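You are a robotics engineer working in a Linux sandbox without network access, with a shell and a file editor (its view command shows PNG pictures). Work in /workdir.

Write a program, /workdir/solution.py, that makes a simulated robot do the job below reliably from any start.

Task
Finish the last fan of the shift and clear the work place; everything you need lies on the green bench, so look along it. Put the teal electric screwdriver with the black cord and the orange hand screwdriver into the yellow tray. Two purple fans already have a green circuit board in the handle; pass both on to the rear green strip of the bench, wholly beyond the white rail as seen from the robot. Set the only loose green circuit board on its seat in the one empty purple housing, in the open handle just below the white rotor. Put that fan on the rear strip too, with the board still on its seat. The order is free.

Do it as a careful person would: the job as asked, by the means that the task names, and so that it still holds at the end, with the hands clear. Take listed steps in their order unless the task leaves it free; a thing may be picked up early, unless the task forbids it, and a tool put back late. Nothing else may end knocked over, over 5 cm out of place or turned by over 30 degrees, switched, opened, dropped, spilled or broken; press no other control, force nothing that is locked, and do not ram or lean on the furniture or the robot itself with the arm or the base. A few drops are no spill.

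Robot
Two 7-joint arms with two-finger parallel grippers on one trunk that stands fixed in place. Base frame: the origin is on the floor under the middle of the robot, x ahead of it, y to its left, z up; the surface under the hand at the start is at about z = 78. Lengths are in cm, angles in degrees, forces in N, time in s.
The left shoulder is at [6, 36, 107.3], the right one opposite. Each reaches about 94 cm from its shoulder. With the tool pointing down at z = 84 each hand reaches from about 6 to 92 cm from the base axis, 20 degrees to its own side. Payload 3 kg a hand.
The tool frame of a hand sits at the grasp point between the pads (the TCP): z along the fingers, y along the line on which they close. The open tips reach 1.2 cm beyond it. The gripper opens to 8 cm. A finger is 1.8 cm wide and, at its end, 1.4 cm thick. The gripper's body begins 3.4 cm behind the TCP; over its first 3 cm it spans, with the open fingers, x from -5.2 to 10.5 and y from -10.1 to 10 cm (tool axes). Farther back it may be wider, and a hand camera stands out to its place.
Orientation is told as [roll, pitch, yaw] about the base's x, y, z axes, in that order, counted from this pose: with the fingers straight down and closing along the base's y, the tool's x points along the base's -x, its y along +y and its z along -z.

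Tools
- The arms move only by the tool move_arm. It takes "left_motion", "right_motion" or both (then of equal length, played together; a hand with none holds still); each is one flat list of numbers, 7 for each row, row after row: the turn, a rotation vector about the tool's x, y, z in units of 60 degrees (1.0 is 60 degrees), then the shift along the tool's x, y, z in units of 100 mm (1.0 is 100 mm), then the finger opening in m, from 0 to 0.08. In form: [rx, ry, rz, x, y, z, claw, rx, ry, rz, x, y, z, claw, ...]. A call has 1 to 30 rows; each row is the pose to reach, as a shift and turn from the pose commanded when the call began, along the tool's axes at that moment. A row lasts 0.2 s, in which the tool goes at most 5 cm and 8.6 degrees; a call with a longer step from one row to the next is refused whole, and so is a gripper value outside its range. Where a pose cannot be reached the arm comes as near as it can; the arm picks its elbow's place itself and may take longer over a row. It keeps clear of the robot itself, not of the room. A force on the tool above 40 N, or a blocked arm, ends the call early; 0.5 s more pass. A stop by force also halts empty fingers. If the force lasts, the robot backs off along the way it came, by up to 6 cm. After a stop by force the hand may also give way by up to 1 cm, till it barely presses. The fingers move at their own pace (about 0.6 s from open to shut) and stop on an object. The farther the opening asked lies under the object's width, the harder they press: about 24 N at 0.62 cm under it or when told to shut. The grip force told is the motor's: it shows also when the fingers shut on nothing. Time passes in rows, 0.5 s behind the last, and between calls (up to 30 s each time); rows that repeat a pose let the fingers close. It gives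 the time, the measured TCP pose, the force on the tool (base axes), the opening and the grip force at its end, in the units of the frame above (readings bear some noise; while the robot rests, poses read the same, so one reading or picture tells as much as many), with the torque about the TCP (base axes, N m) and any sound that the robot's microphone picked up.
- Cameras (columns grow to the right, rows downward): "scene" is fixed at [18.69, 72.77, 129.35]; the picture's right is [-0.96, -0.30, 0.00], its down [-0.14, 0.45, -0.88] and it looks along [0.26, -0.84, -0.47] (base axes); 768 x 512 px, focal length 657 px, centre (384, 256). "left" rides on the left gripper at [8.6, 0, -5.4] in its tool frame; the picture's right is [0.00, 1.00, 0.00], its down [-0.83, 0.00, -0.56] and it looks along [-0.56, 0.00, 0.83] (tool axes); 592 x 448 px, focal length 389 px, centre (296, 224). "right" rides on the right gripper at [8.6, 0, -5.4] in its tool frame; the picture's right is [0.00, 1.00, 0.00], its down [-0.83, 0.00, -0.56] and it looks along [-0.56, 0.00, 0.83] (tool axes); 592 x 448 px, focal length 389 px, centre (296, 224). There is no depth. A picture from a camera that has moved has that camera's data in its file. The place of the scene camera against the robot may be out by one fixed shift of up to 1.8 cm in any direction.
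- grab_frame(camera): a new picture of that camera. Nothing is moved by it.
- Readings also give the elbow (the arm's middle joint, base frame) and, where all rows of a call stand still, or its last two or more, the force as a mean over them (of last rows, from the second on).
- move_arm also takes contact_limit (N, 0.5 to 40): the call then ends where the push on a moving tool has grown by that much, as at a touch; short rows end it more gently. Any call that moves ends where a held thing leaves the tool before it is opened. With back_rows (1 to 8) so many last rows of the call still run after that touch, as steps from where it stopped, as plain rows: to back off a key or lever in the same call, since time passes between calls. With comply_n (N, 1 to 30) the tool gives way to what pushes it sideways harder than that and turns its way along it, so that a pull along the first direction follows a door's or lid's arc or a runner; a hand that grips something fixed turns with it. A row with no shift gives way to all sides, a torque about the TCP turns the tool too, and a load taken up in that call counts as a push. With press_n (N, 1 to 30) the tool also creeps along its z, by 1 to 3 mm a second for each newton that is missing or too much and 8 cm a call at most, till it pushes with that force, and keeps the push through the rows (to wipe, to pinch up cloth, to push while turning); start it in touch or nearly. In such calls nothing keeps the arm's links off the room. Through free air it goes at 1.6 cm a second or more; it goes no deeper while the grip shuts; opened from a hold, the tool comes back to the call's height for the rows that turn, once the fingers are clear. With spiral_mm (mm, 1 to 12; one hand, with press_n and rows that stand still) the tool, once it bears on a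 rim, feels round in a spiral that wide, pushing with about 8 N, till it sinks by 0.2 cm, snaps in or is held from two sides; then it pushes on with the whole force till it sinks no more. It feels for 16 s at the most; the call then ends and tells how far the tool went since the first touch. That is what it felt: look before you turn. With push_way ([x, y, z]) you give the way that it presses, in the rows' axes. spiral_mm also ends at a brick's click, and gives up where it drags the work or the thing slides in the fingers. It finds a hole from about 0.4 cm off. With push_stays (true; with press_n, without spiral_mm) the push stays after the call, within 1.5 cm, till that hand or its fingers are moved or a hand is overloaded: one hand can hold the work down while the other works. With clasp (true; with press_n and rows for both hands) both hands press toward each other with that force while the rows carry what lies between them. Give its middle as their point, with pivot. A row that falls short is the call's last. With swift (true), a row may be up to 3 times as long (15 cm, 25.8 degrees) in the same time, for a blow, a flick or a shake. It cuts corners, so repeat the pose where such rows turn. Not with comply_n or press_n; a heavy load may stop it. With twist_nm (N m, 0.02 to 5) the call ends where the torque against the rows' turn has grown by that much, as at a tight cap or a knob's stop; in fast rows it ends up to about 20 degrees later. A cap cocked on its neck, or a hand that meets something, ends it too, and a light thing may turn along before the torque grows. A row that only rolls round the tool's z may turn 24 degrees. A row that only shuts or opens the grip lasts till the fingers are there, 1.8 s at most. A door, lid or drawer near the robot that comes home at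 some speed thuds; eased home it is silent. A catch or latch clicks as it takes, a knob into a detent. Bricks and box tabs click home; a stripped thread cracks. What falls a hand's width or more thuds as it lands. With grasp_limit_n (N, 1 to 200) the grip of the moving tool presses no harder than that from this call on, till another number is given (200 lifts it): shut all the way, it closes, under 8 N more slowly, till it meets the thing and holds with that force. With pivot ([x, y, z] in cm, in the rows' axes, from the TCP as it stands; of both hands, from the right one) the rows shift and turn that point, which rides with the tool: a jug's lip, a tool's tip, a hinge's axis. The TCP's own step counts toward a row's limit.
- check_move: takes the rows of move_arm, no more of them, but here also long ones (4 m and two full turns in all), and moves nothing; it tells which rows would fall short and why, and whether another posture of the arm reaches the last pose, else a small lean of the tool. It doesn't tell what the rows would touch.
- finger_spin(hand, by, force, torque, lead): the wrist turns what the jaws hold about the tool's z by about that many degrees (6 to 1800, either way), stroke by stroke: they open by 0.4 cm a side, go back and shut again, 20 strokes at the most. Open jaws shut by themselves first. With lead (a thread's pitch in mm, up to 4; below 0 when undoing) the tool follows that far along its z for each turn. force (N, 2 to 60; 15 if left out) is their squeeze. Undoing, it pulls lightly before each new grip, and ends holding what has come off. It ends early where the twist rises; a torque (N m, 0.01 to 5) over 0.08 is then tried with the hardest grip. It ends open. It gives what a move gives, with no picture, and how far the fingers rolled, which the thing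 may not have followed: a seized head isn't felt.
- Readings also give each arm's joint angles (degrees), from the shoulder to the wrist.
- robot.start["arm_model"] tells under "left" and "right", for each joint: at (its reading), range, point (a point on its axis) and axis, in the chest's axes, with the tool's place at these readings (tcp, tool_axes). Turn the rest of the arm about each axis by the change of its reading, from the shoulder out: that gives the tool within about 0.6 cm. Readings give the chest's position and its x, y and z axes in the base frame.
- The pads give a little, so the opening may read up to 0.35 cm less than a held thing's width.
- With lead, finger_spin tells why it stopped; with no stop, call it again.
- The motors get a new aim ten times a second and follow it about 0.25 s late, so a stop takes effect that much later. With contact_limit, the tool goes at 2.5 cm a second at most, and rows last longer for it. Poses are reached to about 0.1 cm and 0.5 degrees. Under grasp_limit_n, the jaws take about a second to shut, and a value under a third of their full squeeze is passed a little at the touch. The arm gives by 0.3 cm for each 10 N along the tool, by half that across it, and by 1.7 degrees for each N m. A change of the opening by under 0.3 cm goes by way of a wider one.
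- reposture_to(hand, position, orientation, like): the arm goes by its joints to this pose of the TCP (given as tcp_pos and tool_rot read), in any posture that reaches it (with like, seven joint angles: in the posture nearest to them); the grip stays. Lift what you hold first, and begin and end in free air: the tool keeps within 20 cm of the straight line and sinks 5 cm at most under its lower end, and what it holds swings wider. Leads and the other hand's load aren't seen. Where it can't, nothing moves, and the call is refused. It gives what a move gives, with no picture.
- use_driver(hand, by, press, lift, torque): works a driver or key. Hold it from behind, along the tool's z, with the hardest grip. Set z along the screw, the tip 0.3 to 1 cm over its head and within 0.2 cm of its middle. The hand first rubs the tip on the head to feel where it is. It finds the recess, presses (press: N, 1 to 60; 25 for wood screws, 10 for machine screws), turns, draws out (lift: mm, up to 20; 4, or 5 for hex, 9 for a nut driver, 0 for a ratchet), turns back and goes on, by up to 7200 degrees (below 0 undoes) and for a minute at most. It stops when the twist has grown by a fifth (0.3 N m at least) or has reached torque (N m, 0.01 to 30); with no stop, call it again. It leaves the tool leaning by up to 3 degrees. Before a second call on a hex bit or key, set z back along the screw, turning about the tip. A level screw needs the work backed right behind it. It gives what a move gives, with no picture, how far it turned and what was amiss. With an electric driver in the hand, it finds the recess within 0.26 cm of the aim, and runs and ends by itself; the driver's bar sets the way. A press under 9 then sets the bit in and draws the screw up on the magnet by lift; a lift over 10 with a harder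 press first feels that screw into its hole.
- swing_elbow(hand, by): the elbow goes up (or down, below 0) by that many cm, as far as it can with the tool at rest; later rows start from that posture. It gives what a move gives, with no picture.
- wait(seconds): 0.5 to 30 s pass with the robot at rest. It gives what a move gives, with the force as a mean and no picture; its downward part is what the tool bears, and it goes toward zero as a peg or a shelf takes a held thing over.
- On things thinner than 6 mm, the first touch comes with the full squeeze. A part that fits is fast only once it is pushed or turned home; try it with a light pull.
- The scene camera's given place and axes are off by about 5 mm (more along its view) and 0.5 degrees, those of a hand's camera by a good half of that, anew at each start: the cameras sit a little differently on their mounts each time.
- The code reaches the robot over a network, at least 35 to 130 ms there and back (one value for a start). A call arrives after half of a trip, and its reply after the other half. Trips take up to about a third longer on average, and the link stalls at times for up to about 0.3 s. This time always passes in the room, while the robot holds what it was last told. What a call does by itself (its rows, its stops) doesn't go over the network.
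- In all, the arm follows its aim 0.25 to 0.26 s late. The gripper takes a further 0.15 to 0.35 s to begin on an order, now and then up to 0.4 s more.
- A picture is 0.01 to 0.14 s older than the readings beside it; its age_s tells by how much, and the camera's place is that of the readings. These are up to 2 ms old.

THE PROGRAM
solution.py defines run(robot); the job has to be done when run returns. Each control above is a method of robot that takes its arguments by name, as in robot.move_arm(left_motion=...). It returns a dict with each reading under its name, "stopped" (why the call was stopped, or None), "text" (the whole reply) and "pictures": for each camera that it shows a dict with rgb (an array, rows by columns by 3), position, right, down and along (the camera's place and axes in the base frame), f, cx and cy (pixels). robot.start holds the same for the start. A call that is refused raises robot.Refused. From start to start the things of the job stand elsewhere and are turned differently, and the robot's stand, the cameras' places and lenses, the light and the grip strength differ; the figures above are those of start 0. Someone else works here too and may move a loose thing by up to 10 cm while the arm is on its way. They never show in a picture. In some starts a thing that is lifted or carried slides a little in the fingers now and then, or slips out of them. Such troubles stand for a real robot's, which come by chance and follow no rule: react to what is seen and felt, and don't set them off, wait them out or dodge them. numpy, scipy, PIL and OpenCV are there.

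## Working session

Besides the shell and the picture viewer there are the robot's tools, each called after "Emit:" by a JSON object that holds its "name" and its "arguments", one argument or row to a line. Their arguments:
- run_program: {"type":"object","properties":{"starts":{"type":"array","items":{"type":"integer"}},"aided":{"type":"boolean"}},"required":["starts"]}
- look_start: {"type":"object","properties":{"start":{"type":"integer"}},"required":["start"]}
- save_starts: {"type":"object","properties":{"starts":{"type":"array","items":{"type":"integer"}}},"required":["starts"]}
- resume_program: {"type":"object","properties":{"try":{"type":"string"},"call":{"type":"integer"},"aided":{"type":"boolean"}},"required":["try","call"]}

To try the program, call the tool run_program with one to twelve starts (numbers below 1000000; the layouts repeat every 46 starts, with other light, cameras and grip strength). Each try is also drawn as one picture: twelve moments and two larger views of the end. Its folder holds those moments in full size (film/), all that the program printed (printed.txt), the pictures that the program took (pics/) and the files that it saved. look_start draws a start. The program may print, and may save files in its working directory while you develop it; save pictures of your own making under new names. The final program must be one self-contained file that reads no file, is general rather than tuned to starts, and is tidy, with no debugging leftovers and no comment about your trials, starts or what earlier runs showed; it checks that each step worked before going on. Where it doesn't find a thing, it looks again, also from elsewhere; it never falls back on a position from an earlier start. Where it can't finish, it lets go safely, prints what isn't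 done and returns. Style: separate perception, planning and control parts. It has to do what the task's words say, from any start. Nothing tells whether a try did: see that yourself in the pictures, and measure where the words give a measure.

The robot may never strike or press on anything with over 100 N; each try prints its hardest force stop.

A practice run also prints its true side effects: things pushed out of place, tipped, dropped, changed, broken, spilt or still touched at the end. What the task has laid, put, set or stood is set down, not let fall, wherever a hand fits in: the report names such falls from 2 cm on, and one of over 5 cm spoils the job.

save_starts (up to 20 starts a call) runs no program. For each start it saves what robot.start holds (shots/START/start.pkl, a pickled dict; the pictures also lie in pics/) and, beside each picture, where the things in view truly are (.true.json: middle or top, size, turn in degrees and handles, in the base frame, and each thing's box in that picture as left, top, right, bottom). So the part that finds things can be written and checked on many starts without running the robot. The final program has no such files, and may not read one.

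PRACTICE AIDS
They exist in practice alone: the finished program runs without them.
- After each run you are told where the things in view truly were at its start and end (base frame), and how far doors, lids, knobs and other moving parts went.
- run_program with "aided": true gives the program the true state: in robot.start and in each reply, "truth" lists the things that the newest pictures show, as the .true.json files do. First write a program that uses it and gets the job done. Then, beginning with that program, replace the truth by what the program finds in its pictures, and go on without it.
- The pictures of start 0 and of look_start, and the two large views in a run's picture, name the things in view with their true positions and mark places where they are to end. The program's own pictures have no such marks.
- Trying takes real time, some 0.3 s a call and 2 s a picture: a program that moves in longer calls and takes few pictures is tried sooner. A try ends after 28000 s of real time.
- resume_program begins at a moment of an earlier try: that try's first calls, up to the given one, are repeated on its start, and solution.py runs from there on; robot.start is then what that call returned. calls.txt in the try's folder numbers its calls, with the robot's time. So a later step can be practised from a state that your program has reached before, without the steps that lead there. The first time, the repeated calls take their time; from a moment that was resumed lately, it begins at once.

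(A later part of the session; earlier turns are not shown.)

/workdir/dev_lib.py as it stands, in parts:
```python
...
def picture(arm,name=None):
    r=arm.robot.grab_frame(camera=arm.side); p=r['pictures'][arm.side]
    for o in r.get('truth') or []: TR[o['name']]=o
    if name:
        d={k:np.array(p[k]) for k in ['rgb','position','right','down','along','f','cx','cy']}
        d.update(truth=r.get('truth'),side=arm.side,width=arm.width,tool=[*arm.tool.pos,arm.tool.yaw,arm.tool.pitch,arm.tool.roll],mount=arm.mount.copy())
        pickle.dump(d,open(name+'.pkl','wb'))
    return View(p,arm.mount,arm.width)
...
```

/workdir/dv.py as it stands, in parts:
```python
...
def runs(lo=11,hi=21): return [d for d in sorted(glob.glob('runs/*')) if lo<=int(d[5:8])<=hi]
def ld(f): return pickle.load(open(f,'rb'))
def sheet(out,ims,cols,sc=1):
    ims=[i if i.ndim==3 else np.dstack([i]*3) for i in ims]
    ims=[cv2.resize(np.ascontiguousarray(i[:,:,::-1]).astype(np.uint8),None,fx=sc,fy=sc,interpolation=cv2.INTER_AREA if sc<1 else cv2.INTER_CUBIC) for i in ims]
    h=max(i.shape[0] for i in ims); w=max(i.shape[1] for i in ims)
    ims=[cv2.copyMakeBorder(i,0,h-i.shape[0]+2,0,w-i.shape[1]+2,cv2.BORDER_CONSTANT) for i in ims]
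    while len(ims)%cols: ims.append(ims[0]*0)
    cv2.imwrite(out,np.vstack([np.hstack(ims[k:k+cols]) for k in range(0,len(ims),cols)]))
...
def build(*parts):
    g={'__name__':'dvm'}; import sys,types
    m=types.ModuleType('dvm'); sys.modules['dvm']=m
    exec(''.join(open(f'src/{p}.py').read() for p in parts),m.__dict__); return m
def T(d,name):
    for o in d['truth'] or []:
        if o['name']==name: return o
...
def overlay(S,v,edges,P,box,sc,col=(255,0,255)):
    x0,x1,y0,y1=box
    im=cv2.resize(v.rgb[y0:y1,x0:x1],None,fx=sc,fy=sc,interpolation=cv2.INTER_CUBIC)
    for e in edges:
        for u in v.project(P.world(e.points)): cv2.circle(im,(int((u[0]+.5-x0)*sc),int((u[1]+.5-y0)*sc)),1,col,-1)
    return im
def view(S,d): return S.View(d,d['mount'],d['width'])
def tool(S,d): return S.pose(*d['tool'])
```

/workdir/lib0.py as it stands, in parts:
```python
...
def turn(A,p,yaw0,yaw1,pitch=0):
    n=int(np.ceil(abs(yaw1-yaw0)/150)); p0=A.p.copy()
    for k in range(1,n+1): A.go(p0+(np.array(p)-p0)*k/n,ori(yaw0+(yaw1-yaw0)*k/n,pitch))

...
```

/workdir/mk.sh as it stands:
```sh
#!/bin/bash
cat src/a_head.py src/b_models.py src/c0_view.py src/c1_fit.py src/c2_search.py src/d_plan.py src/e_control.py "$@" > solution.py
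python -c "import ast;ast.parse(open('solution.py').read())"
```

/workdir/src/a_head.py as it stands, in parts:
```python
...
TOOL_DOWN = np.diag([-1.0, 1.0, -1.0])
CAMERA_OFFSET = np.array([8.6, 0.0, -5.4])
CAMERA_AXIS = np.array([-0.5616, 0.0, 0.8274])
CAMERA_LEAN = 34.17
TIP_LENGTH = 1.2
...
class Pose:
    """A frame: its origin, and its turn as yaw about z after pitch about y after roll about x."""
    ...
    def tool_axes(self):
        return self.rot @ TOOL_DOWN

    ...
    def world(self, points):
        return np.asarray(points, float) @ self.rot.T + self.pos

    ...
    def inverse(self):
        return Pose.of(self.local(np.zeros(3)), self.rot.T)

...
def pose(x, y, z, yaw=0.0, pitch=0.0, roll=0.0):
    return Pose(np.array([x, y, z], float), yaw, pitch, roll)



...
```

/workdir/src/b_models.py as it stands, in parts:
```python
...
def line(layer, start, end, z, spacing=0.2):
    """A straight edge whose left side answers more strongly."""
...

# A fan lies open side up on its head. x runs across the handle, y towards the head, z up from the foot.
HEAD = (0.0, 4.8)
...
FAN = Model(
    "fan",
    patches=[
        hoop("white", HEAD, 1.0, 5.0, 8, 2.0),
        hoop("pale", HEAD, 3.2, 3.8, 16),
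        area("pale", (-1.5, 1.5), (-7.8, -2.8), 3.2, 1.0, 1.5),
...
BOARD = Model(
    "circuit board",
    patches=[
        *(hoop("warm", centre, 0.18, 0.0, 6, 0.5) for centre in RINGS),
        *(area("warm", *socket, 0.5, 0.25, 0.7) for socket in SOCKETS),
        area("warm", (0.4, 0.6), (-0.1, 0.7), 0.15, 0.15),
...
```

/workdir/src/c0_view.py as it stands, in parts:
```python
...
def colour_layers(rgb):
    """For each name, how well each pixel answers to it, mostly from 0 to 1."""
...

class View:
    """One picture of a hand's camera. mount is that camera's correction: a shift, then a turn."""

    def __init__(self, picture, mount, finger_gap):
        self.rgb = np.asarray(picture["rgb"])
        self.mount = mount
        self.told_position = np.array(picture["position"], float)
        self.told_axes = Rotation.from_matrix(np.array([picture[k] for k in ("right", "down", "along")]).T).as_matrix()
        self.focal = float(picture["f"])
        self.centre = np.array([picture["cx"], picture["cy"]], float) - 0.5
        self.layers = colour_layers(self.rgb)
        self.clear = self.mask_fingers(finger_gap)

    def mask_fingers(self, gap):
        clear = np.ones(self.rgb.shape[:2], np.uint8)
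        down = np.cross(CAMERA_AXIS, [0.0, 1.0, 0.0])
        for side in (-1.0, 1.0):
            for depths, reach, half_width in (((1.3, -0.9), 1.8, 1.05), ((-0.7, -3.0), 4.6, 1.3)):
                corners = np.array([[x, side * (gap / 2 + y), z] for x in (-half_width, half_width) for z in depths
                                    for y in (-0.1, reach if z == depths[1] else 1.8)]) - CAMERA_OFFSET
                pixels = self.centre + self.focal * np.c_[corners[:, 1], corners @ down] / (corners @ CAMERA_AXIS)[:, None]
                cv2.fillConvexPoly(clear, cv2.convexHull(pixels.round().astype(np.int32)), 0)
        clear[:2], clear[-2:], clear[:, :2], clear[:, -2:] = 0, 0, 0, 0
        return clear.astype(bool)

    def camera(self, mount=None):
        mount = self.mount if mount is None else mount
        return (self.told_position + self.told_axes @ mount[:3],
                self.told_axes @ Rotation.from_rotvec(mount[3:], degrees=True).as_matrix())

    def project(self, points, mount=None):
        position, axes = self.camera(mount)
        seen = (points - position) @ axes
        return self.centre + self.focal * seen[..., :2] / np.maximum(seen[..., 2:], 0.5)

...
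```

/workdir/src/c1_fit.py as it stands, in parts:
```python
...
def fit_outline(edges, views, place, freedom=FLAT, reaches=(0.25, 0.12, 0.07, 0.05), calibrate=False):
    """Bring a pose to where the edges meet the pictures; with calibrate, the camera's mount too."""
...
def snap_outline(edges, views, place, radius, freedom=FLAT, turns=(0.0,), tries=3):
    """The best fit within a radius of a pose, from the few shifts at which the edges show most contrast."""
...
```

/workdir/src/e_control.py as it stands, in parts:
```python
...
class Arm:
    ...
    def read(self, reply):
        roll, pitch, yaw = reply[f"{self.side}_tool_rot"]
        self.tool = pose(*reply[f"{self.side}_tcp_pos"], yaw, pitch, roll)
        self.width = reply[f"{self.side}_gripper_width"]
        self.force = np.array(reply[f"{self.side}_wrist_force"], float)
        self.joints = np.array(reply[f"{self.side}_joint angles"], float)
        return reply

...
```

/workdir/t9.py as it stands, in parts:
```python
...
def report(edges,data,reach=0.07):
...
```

View /workdir/v/a.png

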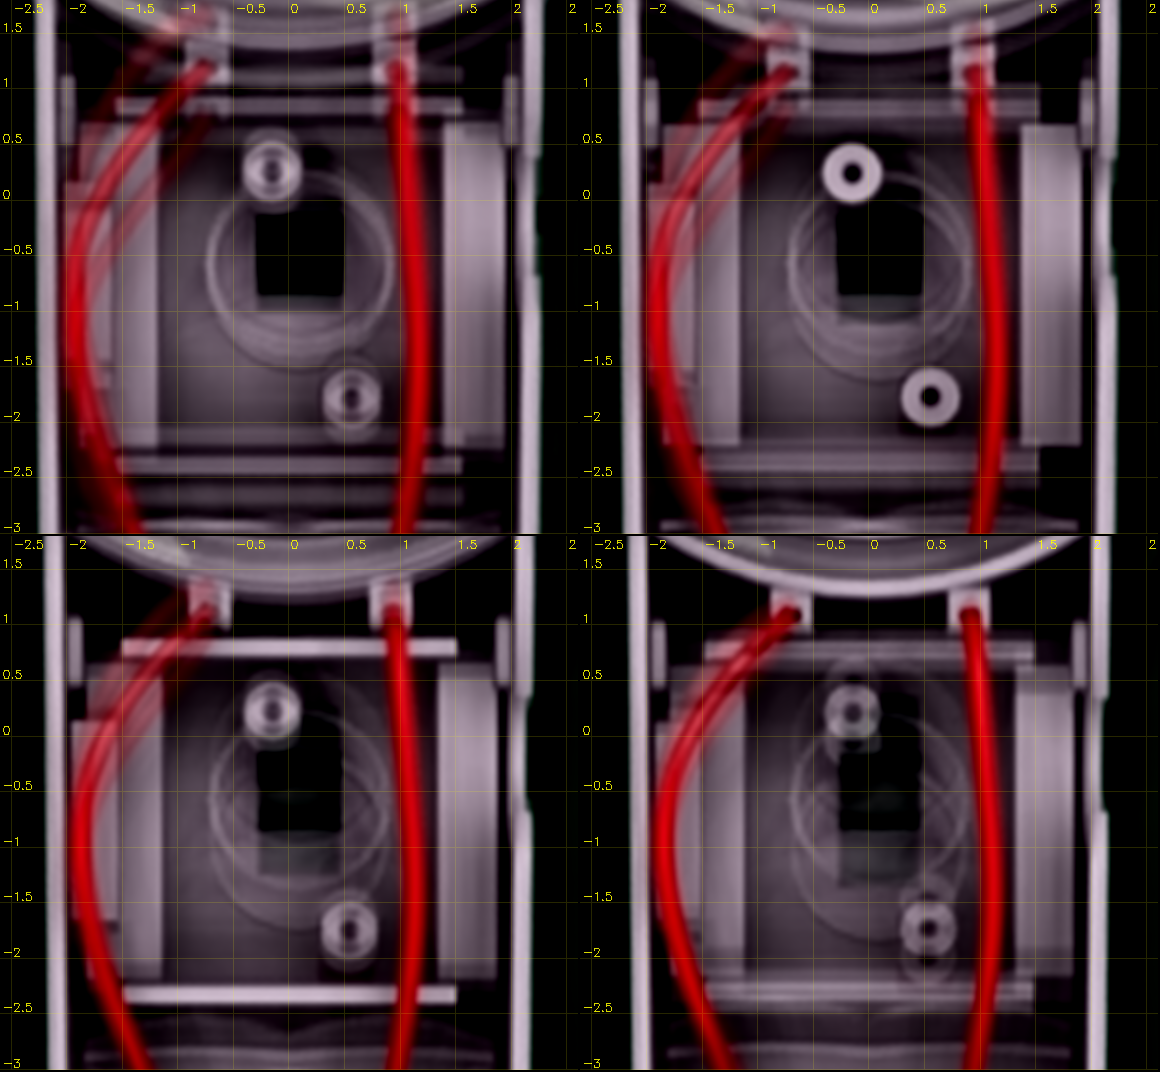

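```bash
cd /workdir; cat > t16.py <<'E'
from dv import *
S=build('a_head','b_models','c0_view','c1_fit')
ims=[]
for r in ('018_start0','018_start2'):
  for n in ('pre','grip','o8'):
    d=ld(f'runs/{r}/{n}.pkl'); v=view(S,d); t=tool(S,d)
    P=t@S.pose(-0.95,-0.6,1.42,180).inverse()
    ims.append(overlay(S,v,S.BOARD.edges,P,(196,356,250,410),2.5))
    f=S.snap_outline(S.BOARD.edges,[v],P,0.3,S.FREE); g=f.pose.inverse()@t
    print(r,n,round(f.support,2),g.pos.round(2),np.round([g.yaw,g.pitch,g.roll],1),T(d,'circuit board'))
sheet('v/a.png',ims,3)
E
python t16.py
```

```text
018_start0 pre 0.65 [-0.71 -0.56  1.56] [-1.797e+02 -1.000e-01 -1.500e+00] {'name': 'circuit board', 'centre': [56.2, -17.8, 78.5], 'size': [3.5, 2.8, 0.9], 'yaw': -155.0, 'tilt': 11, 'foot_top_z': [77.6, 79.3]}
018_start0 grip 0.42 [-0.92 -0.39  1.42] [-175.8    2.4   12.7] {'name': 'circuit board', 'centre': [56.3, -17.8, 78.5], 'size': [3.5, 2.8, 0.9], 'yaw': -162.0, 'tilt': 7, 'foot_top_z': [77.8, 79.2]}
018_start0 o8 0.75 [-0.53 -0.52  1.52] [-178.4   -4.    -0.2] {'name': 'circuit board', 'centre': [36.6, -0.5, 89.1], 'size': [3.5, 2.8, 0.9], 'yaw': 46.0, 'tilt': 4, 'foot_top_z': [88.5, 89.7]}
018_start2 pre 0.68 [-0.8  -0.45  1.55] [179.   -2.8   4.3] {'name': 'circuit board', 'centre': [60.7, -1.0, 78.4], 'size': [3.5, 2.8, 0.9], 'yaw': -144.0, 'tilt': 9, 'foot_top_z': [77.6, 79.2]}
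018_start2 grip 0.68 [-0.73 -0.64  1.54] [-178.9   -2.7   -0.3] {'name': 'circuit board', 'centre': [60.7, -1.1, 78.5], 'size': [3.5, 2.8, 0.9], 'yaw': -144.0, 'tilt': 8, 'foot_top_z': [77.7, 79.2]}
018_start2 o8 0.65 [-0.83 -0.64  1.5 ] [-179.2   -3.1   -0.5] {'name': 'circuit board', 'centre': [47.1, 2.9, 89.1], 'size': [3.5, 2.8, 0.9], 'yaw': 132.0, 'tilt': 4, 'foot_top_z': [88.5, 89.7]}
```

View /workdir/v/a.png

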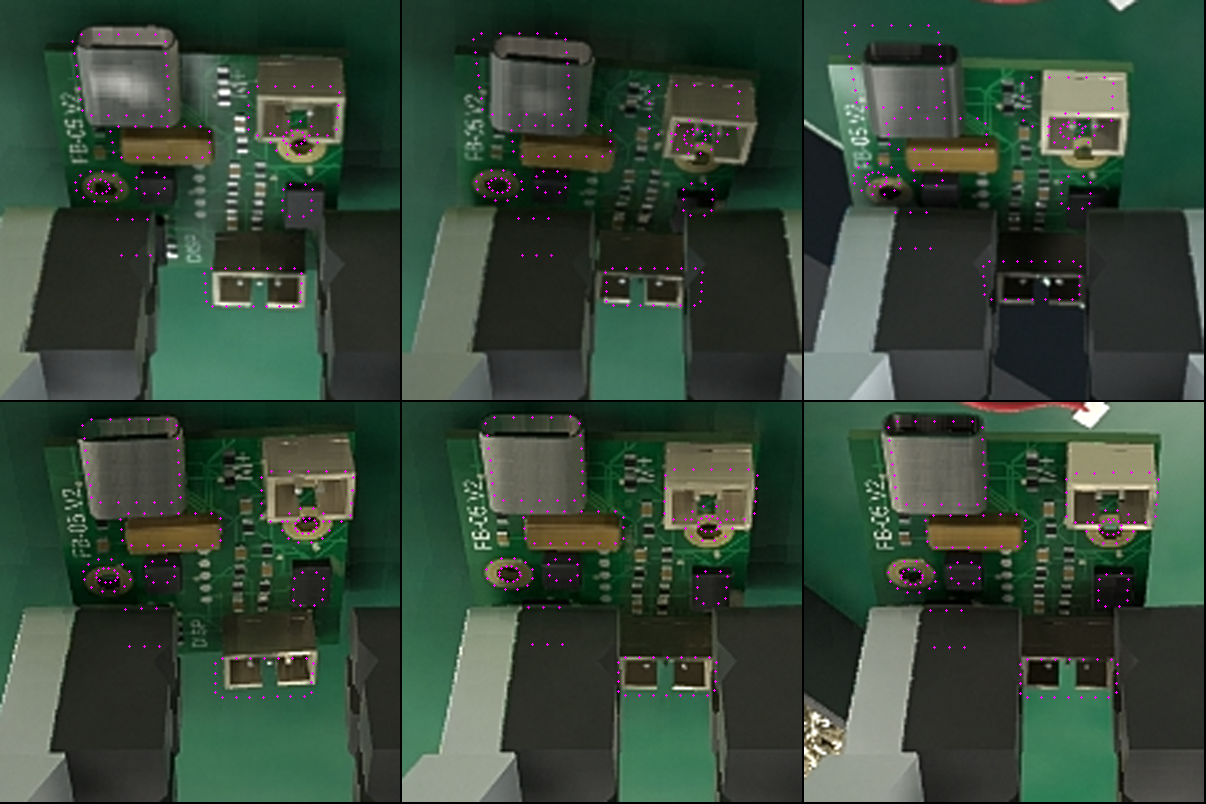

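```bash
cd /workdir; ls shots | tr '\n' ' '; python - <<'E'
from dv import *
S=build('a_head','b_models','c0_view','c1_fit')
ims=[]
for k in (0,1,2,3,4,5):
    st=ld(f'shots/{k}/start.pkl')
    for side in ('left',):
        p=st['pictures'][side]; r=st[side+'_tool_rot']; t=S.pose(*st[side+'_tcp_pos'],r[2],r[1],r[0])
        print(k,((np.array(p['position'])-t.pos)@t.tool_axes).round(2),(np.array(p['along'])@t.tool_axes).round(3),p['f'],p['cx'],p['cy'],st[side+'_gripper_width'])
        ims.append(np.clip(cv2.resize(np.asarray(p['rgb'])[310:448,40:200],None,fx=2.5,fy=2.5,interpolation=cv2.INTER_CUBIC)*1.3,0,255))
d=ld('runs/018_start0/at1.pkl'); ims.append(cv2.resize(d['rgb'][310:448,150:310],None,fx=2.5,fy=2.5,interpolation=cv2.INTER_CUBIC))
d=ld('runs/013_start2/hover.pkl'); ims.append(cv2.resize(d['rgb'][310:448,110:270],None,fx=2.5,fy=2.5,interpolation=cv2.INTER_CUBIC))
d=ld('runs/018_start2/f0.pkl'); ims.append(cv2.resize(d['rgb'][310:448,40:200],None,fx=2.5,fy=2.5,interpolation=cv2.INTER_CUBIC))
sheet('v/a.png',ims,3)
E
```

```text
0 1 10 11 12 13 14 15 16 17 18 19 2 3 4 5 6 7 8 9 0 [ 8.6   0.03 -5.47] [-0.562 -0.     0.827] 389.3 296.0 224.0 8.0
1 [ 8.63  0.01 -5.46] [-0.562  0.     0.827] 389.3 296.0 224.0 8.03
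2 [ 8.6   0.05 -5.49] [-0.562  0.     0.827] 389.3 296.0 224.0 7.98
3 [ 8.64  0.   -5.46] [-0.562 -0.001  0.827] 389.3 296.0 224.0 8.01
4 [ 8.59  0.03 -5.47] [-0.562  0.001  0.827] 389.3 296.0 224.0 7.99
5 [ 8.61  0.   -5.48] [-0.562  0.     0.827] 389.3 296.0 224.0 8.0
```

View /workdir/v/a.png

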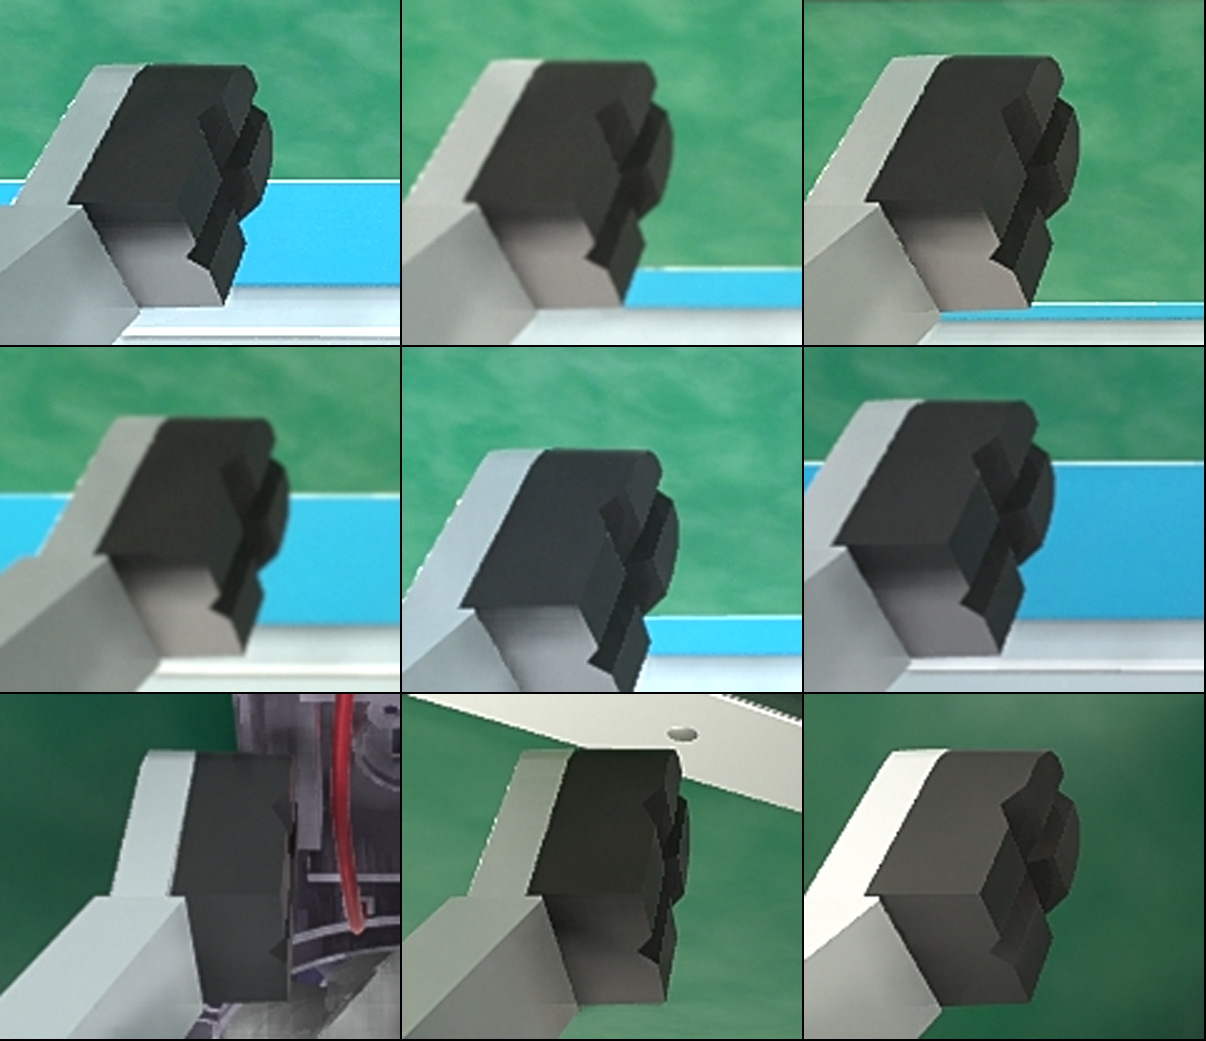

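```bash
cd /workdir; python - <<'E'
from dv import *
S=build('a_head','b_models','c0_view','c1_fit')
for r in ('018_start0','018_start2','012_start5'):
    A=[]
    for f in glob.glob(f'runs/{r}/*.pkl'):
        d=ld(f); t=tool(S,d); ax=np.array([d[k] for k in ('right','down','along')])@t.tool_axes
        A.append([*((d['position']-t.pos)@t.tool_axes),np.degrees(np.arctan2(-ax[2,0],ax[2,2])),np.degrees(ax[2,1]),np.degrees(ax[1,1])])
    print(r,np.mean(A,0).round(3),np.std(A,0).round(3))
d=ld('runs/018_start0/o8.pkl'); print(d['position'],d['right'],d['along'],d['tool'])
E
```

```text
018_start0 [ 8.6520e+00  9.0000e-03 -5.3860e+00  3.4222e+01  3.1000e-02  5.7000e-02] [0.076 0.118 0.036 0.053 0.046 0.044]
018_start2 [ 8.6300e+00 -1.0000e-03 -5.4670e+00  3.4219e+01  1.5000e-02  6.4000e-02] [0.035 0.029 0.025 0.03  0.04  0.038]
012_start5 [ 8.6480e+00 -1.9000e-02 -5.4170e+00  3.4218e+01  2.1000e-02  4.8000e-02] [0.078 0.09  0.071 0.052 0.05  0.068]
[42.38  4.56 95.9 ] [ 0.7242 -0.6896 -0.0025] [-0.3919 -0.4085 -0.8243] [np.float64(36.37), np.float64(-1.55), np.float64(90.53), -133.6, -0.2, -0.1]
```

```bash
cd /workdir; python - <<'E'
from dv import *
S=build('a_head','b_models','c0_view','c1_fit')
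for r in ('018_start0','015_start0','018_start2','018_start3','012_start5','012_start7','012_start8'):
  for side in ('left','right'):
    A=[];b=[]
    for f in glob.glob(f'runs/{r}/*.pkl'):
        d=ld(f)
        if not isinstance(d,dict) or d['side']!=side: continue
        t=tool(S,d); A.append(np.c_[t.tool_axes,np.eye(3)]); b.append(d['position']-t.pos)
    if not A: continue
    A=np.vstack(A); b=np.concatenate(b); x=np.linalg.lstsq(A,b,rcond=None)[0]
    print(r,side,len(b)//3,x.round(3),(A@x-b).reshape(-1,3).std(0).round(3))
E
```

```text
018_start0 right 18 [ 8.619 -0.    -5.424  0.039 -0.143 -0.02 ] [0.022 0.019 0.018]
015_start0 right 18 [ 8.624e+00 -2.000e-03 -5.430e+00  4.800e-02 -1.390e-01 -3.600e-02] [0.023 0.023 0.022]
018_start2 left 18 [ 8.61e+00 -3.00e-03 -5.40e+00  2.20e-02  1.40e-02  7.70e-02] [0.021 0.017 0.017]
018_start3 left 18 [ 8.614e+00  7.000e-03 -5.432e+00 -2.300e-02 -9.000e-03  4.900e-02] [0.017 0.013 0.011]
012_start5 left 11 [ 8.598 -0.015 -5.356  0.036 -0.009  0.122] [0.025 0.023 0.015]
012_start5 right 11 [ 8.632  0.019 -5.447 -0.156 -0.088 -0.06 ] [0.032 0.023 0.038]
012_start7 left 11 [ 8.622e+00 -4.000e-03 -5.428e+00 -3.000e-02  1.400e-02  5.700e-02] [0.019 0.022 0.01 ]
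012_start7 right 11 [ 8.618e+00  1.300e-02 -5.385e+00  1.610e-01  4.500e-02  1.000e-03] [0.024 0.019 0.018]
012_start8 left 11 [ 8.599e+00 -1.100e-02 -5.363e+00  6.000e-03  3.000e-02  1.050e-01] [0.028 0.025 0.019]
012_start8 right 11 [ 8.617e+00 -5.000e-03 -5.407e+00  1.150e-01 -8.800e-02 -1.000e-02] [0.017 0.021 0.022]
```

```bash
cd /workdir; python - <<'E'
from dv import *
S=build('a_head','b_models','c0_view','c1_fit')
cal=ld('cal.pkl')
for r in runs(11,12):
    B={}
    for side in 'lr':
        ds=[ld(f) for f in glob.glob(f'{r}/fan_{side}?.pkl')]
        B[side]=np.mean([d['position']-tool(S,d).pos-tool(S,d).tool_axes@[8.615,0,-5.415] for d in ds],0)
        p,yaw,m=cal[r,side]; vs=[S.View(d,m.copy(),8) for d in ds]
        for v in vs: v.mount=vs[0].mount
        B[side+'z']=S.fit_outline(S.FAN.edges,vs,S.Pose(p,yaw),S.LEVEL,(.07,.05),True).pose.pos[2]-78
    print(r[9:],'l-r est',(cal[r,'l'][0]-cal[r,'r'][0])[:2].round(2),'bl',B['l'].round(2),'br',B['r'].round(2),'z %.2f %.2f'%(B['lz'],B['rz']))
E
```

```text
start1 l-r est [-0.14  0.09] bl [0.02 0.04 0.03] br [ 0.12 -0.03 -0.04] z -0.03 -0.06
start10 l-r est [0.03 0.15] bl [0.02 0.01 0.07] br [-0.01 -0.16 -0.01] z 0.12 -0.04
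start11 l-r est [-0.01  0.14] bl [0.01 0.03 0.04] br [ 0.03 -0.11 -0.  ] z 0.02 -0.01
start15 l-r est [-0.   -0.15] bl [-0.01 -0.03  0.05] br [-0.03  0.1  -0.04] z 0.07 0.01
start17 l-r est [0.15 0.01] bl [ 0.01 -0.02  0.07] br [-0.14 -0.01 -0.01] z 0.08 0.03
start2 l-r est [0.03 0.18] bl [-0.    0.02  0.09] br [-0.02 -0.16 -0.03] z 0.03 -0.03
start3 l-r est [-0.09 -0.13] bl [-0.02 -0.    0.07] br [ 0.03  0.14 -0.01] z 0.09 -0.04
start4 l-r est [0.11 0.12] bl [ 0.01 -0.    0.06] br [-0.09 -0.1  -0.02] z 0.11 -0.01
start5 l-r est [0.18 0.06] bl [ 0.03 -0.01  0.06] br [-0.16 -0.07 -0.03] z 0.13 0.02
start7 l-r est [-0.2  -0.03] bl [-0.05  0.02  0.07] br [ 0.18  0.04 -0.04] z 0.06 0.01
start8 l-r est [-0.11  0.13] bl [0.02 0.02 0.05] br [ 0.12 -0.1  -0.02] z 0.07 -0.01
```

```bash
cd /workdir; python - <<'E'
p='src/a_head.py'; s=open(p).read()
s=s.replace("CAMERA_OFFSET = np.array([8.6, 0.0, -5.4])\nCAMERA_AXIS = np.array([-0.5616, 0.0, 0.8274])\nCAMERA_LEAN = 34.17","CAMERA_OFFSET = np.array([8.6, 0.0, -5.4])\nCAMERA_AXIS = np.array([-0.5624, 0.0, 0.8269])\nCAMERA_LEAN = 34.22")
open(p,'w').write(s)
p='src/c0_view.py'; s=open(p).read()
a=s.index('class View'); b=s.index('    def camera(')
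s=s[:a]+'''class View:
    """One picture of a hand's camera. mount is that camera's correction: a shift, then a turn."""

    def __init__(self, picture, tool, gap, mount):
        self.rgb = np.asarray(picture["rgb"])
        self.tool, self.gap, self.mount = tool, gap, mount
        self.told_position = tool.pos + tool.tool_axes @ CAMERA_OFFSET
        self.told_axes = Rotation.from_matrix(np.array([picture[k] for k in ("right", "down", "along")]).T).as_matrix()
        self.focal = float(picture["f"])
        self.centre = np.array([picture["cx"], picture["cy"]], float) - 0.5
        self.layers = colour_layers(self.rgb)
        self.clear = self.mask(finger_blocks(gap))

    def mask(self, blocks):
        """The pixels that none of these blocks, given by their corners in the hand's frame, hides."""
        clear = np.ones(self.rgb.shape[:2], np.uint8)
        for corners in blocks:
            cv2.fillConvexPoly(clear, cv2.convexHull(self.project(self.tool.world(corners)).round().astype(np.int32)), 0)
        clear[:2], clear[-2:], clear[:, :2], clear[:, -2:] = 0, 0, 0, 0
        return clear.astype(bool)

'''+s[b:]
open(p,'w').write(s)
p='src/b_models.py'; s=open(p).read()
s=s.replace('''# A fan lies open side up''','''# The hand's frame is that of its Pose: x away from the camera, y across the fingers, z up from the grasp point.
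NEAR_FACE = pose(0, 0, 0, pitch=-90.0)


def finger_blocks(gap):
    """The corners of each finger's pad and of its shank."""
    shapes = ([(-1.15, 0.0), (-1.15, 1.5), (0.8, 0.0), (0.8, 1.6)], [(0.7, 0.8), (0.7, 1.9), (3.4, 0.8), (3.4, 4.6)])
    return [np.array([(x, side * (gap / 2 + y), z) for z, y in shape for x in (-width, width)])
            for side in (-1, 1) for shape, width in zip(shapes, (0.95, 1.2))]


def finger_edges(gap):
    """In the frame NEAR_FACE: the fingers' tips against the bench, and the seam between pad and finger."""
    edges = []
    for side in (-1, 1):
        tip = [(-1.08, side * (gap / 2 + y)) for y in (1.25, 0.2)][::side]
        seam = [(z, side * (gap / 2 + 1.0)) for z in (-0.6, 0.55)][::side]
        edges += line("ungreen", *tip, 0.78, 0.08) + line("light", *seam, 0.9, 0.08)
    return edges


# A fan lies open side up''')
open(p,'w').write(s)
s=open('dv.py').read()
s=s.replace("def view(S,d): return S.View(d,d['mount'],d['width'])","def view(S,d,m=None): return S.View(d,S.pose(*d['tool']),d['width'],np.zeros(6) if m is None else m)")
open('dv.py','w').write(s)
E
cat > t8.py <<'E'
from dv import *
import t9
S=t9.S
out={}; data=[]
old=ld('cal.pkl')
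for r in runs(11,12):
    for side in 'lr':
        ds=[ld(f) for f in sorted(glob.glob(f'{r}/fan_{side}?.pkl'))]
        p,yaw,m=old[r,side]; m=m.copy()
        B=np.mean([d['position']-tool(S,d).pos-tool(S,d).tool_axes@S.CAMERA_OFFSET for d in ds],0)
        vs=[view(S,d,m) for d in ds]
        f=S.fit_outline(S.FAN.edges,vs,S.Pose(p-B*[1,1,0],yaw),S.FLAT,(.15,.1,.07,.05),True)
        out[r,side]=(f.pose.pos,f.pose.yaw,m.copy())
        print(r[9:],side,'%.2f'%f.support,f.pose.pos.round(3),'%.2f'%f.pose.yaw,m.round(2))
        for v in vs[::2]:
            v.clear=v.mask([]); data.append((v,v.tool@S.NEAR_FACE))
pickle.dump(out,open('cal2.pkl','wb'))
t9.report(S.finger_edges(8.0),data,0.3)
v,P=data[0]; sheet('v/a.png',[overlay(S,v,S.finger_edges(8.0),P,(0,592,300,448),2)],1)
E
python t8.py
```

```text
start1 l 0.96 [41.89  -0.767 78.   ] 83.22 [-0.04  0.12 -0.05  0.08  0.07  0.04]
start1 r 0.95 [41.892 -0.784 78.   ] 82.97 [-0.14 -0.25 -0.05  0.1   0.19  0.08]
start10 l 0.97 [26.302  6.993 78.   ] 1.29 [-0.03 -0.02 -0.4   0.06  0.04  0.05]
start10 r 0.97 [26.297  7.008 78.   ] 1.36 [-0.13 -0.17 -0.28  0.11 -0.33 -0.11]
start11 l 0.96 [32.866 15.064 78.   ] -88.53 [ 0.14 -0.22 -0.25  0.37 -0.23 -0.04]
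start11 r 0.96 [32.863 15.06  78.   ] -88.41 [-0.12  0.26 -0.24  0.04  0.01 -0.01]
start15 l 0.94 [39.508  4.394 78.   ] -98.91 [ 0.27  0.15  0.24 -0.01  0.11  0.02]
start15 r 0.82 [39.514  4.418 78.   ] -98.56 [ 0.01  0.35 -0.5   0.12 -0.07 -0.05]
start17 l 0.96 [4.2911e+01 4.7000e-02 7.8000e+01] -89.08 [ 0.26 -0.14 -0.16  0.24  0.04 -0.01]
start17 r 0.98 [4.291e+01 3.400e-02 7.800e+01] -88.77 [-0.17 -0.07 -0.08 -0.1  -0.03 -0.04]
start2 l 0.96 [46.935  2.466 78.   ] 132.11 [-0.22  0.24  0.16 -0.02  0.36  0.14]
start2 r 0.97 [46.924  2.454 78.   ] 131.86 [ 0.05 -0.05 -0.15  0.1   0.12  0.03]
start3 l 0.96 [34.871  1.369 78.   ] -91.20 [-0.08 -0.09 -0.37  0.13 -0.04 -0.02]
start3 r 0.98 [34.887  1.374 78.   ] -91.12 [-0.18  0.15 -0.83  0.05  0.07  0.03]
start4 l 0.98 [46.51  14.475 78.   ] -68.43 [-0.19 -0.18  0.35  0.   -0.   -0.03]
start4 r 0.98 [46.507 14.458 78.   ] -68.27 [-0.07  0.19 -0.36  0.11  0.22  0.07]
start5 l 0.97 [49.537  7.331 78.   ] -134.76 [0.04 0.25 0.24 0.2  0.17 0.05]
start5 r 0.84 [49.566  7.32  78.   ] -134.70 [-0.07  0.1   0.57  0.21  0.36 -0.01]
start7 l 0.95 [47.862 11.213 78.   ] -123.21 [ 0.01 -0.18 -0.36  0.06 -0.1   0.03]
start7 r 0.89 [47.839 11.222 78.   ] -123.39 [ 0.2  -0.03 -0.38  0.   -0.09  0.04]
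start8 l 0.97 [38.641 11.932 78.   ] -35.17 [ 0.04 -0.07  0.05  0.11 -0.09 -0.07]
start8 r 0.98 [38.661 11.934 78.   ] -35.65 [ 0.23  0.25  0.16  0.09 -0.07  0.01]
ungreen  at [-1.08 -4.73  0.78] n [1. 0.] dn -0.048 dz -0.132  w 0.94 med 0.76 ok 0.69
light    at [-0.02 -5.    0.9 ] n [-0. -1.] dn -0.017 dz -0.018  w 1.00 med 0.71 ok 0.78
ungreen  at [-1.08  4.72  0.78] n [1. 0.] dn +0.077 dz +0.013  w 0.95 med 0.81 ok 0.62
light    at [-0.03  5.    0.9 ] n [-0.  1.] dn +0.040 dz -0.116  w 1.00 med 0.90 ok 0.63
```

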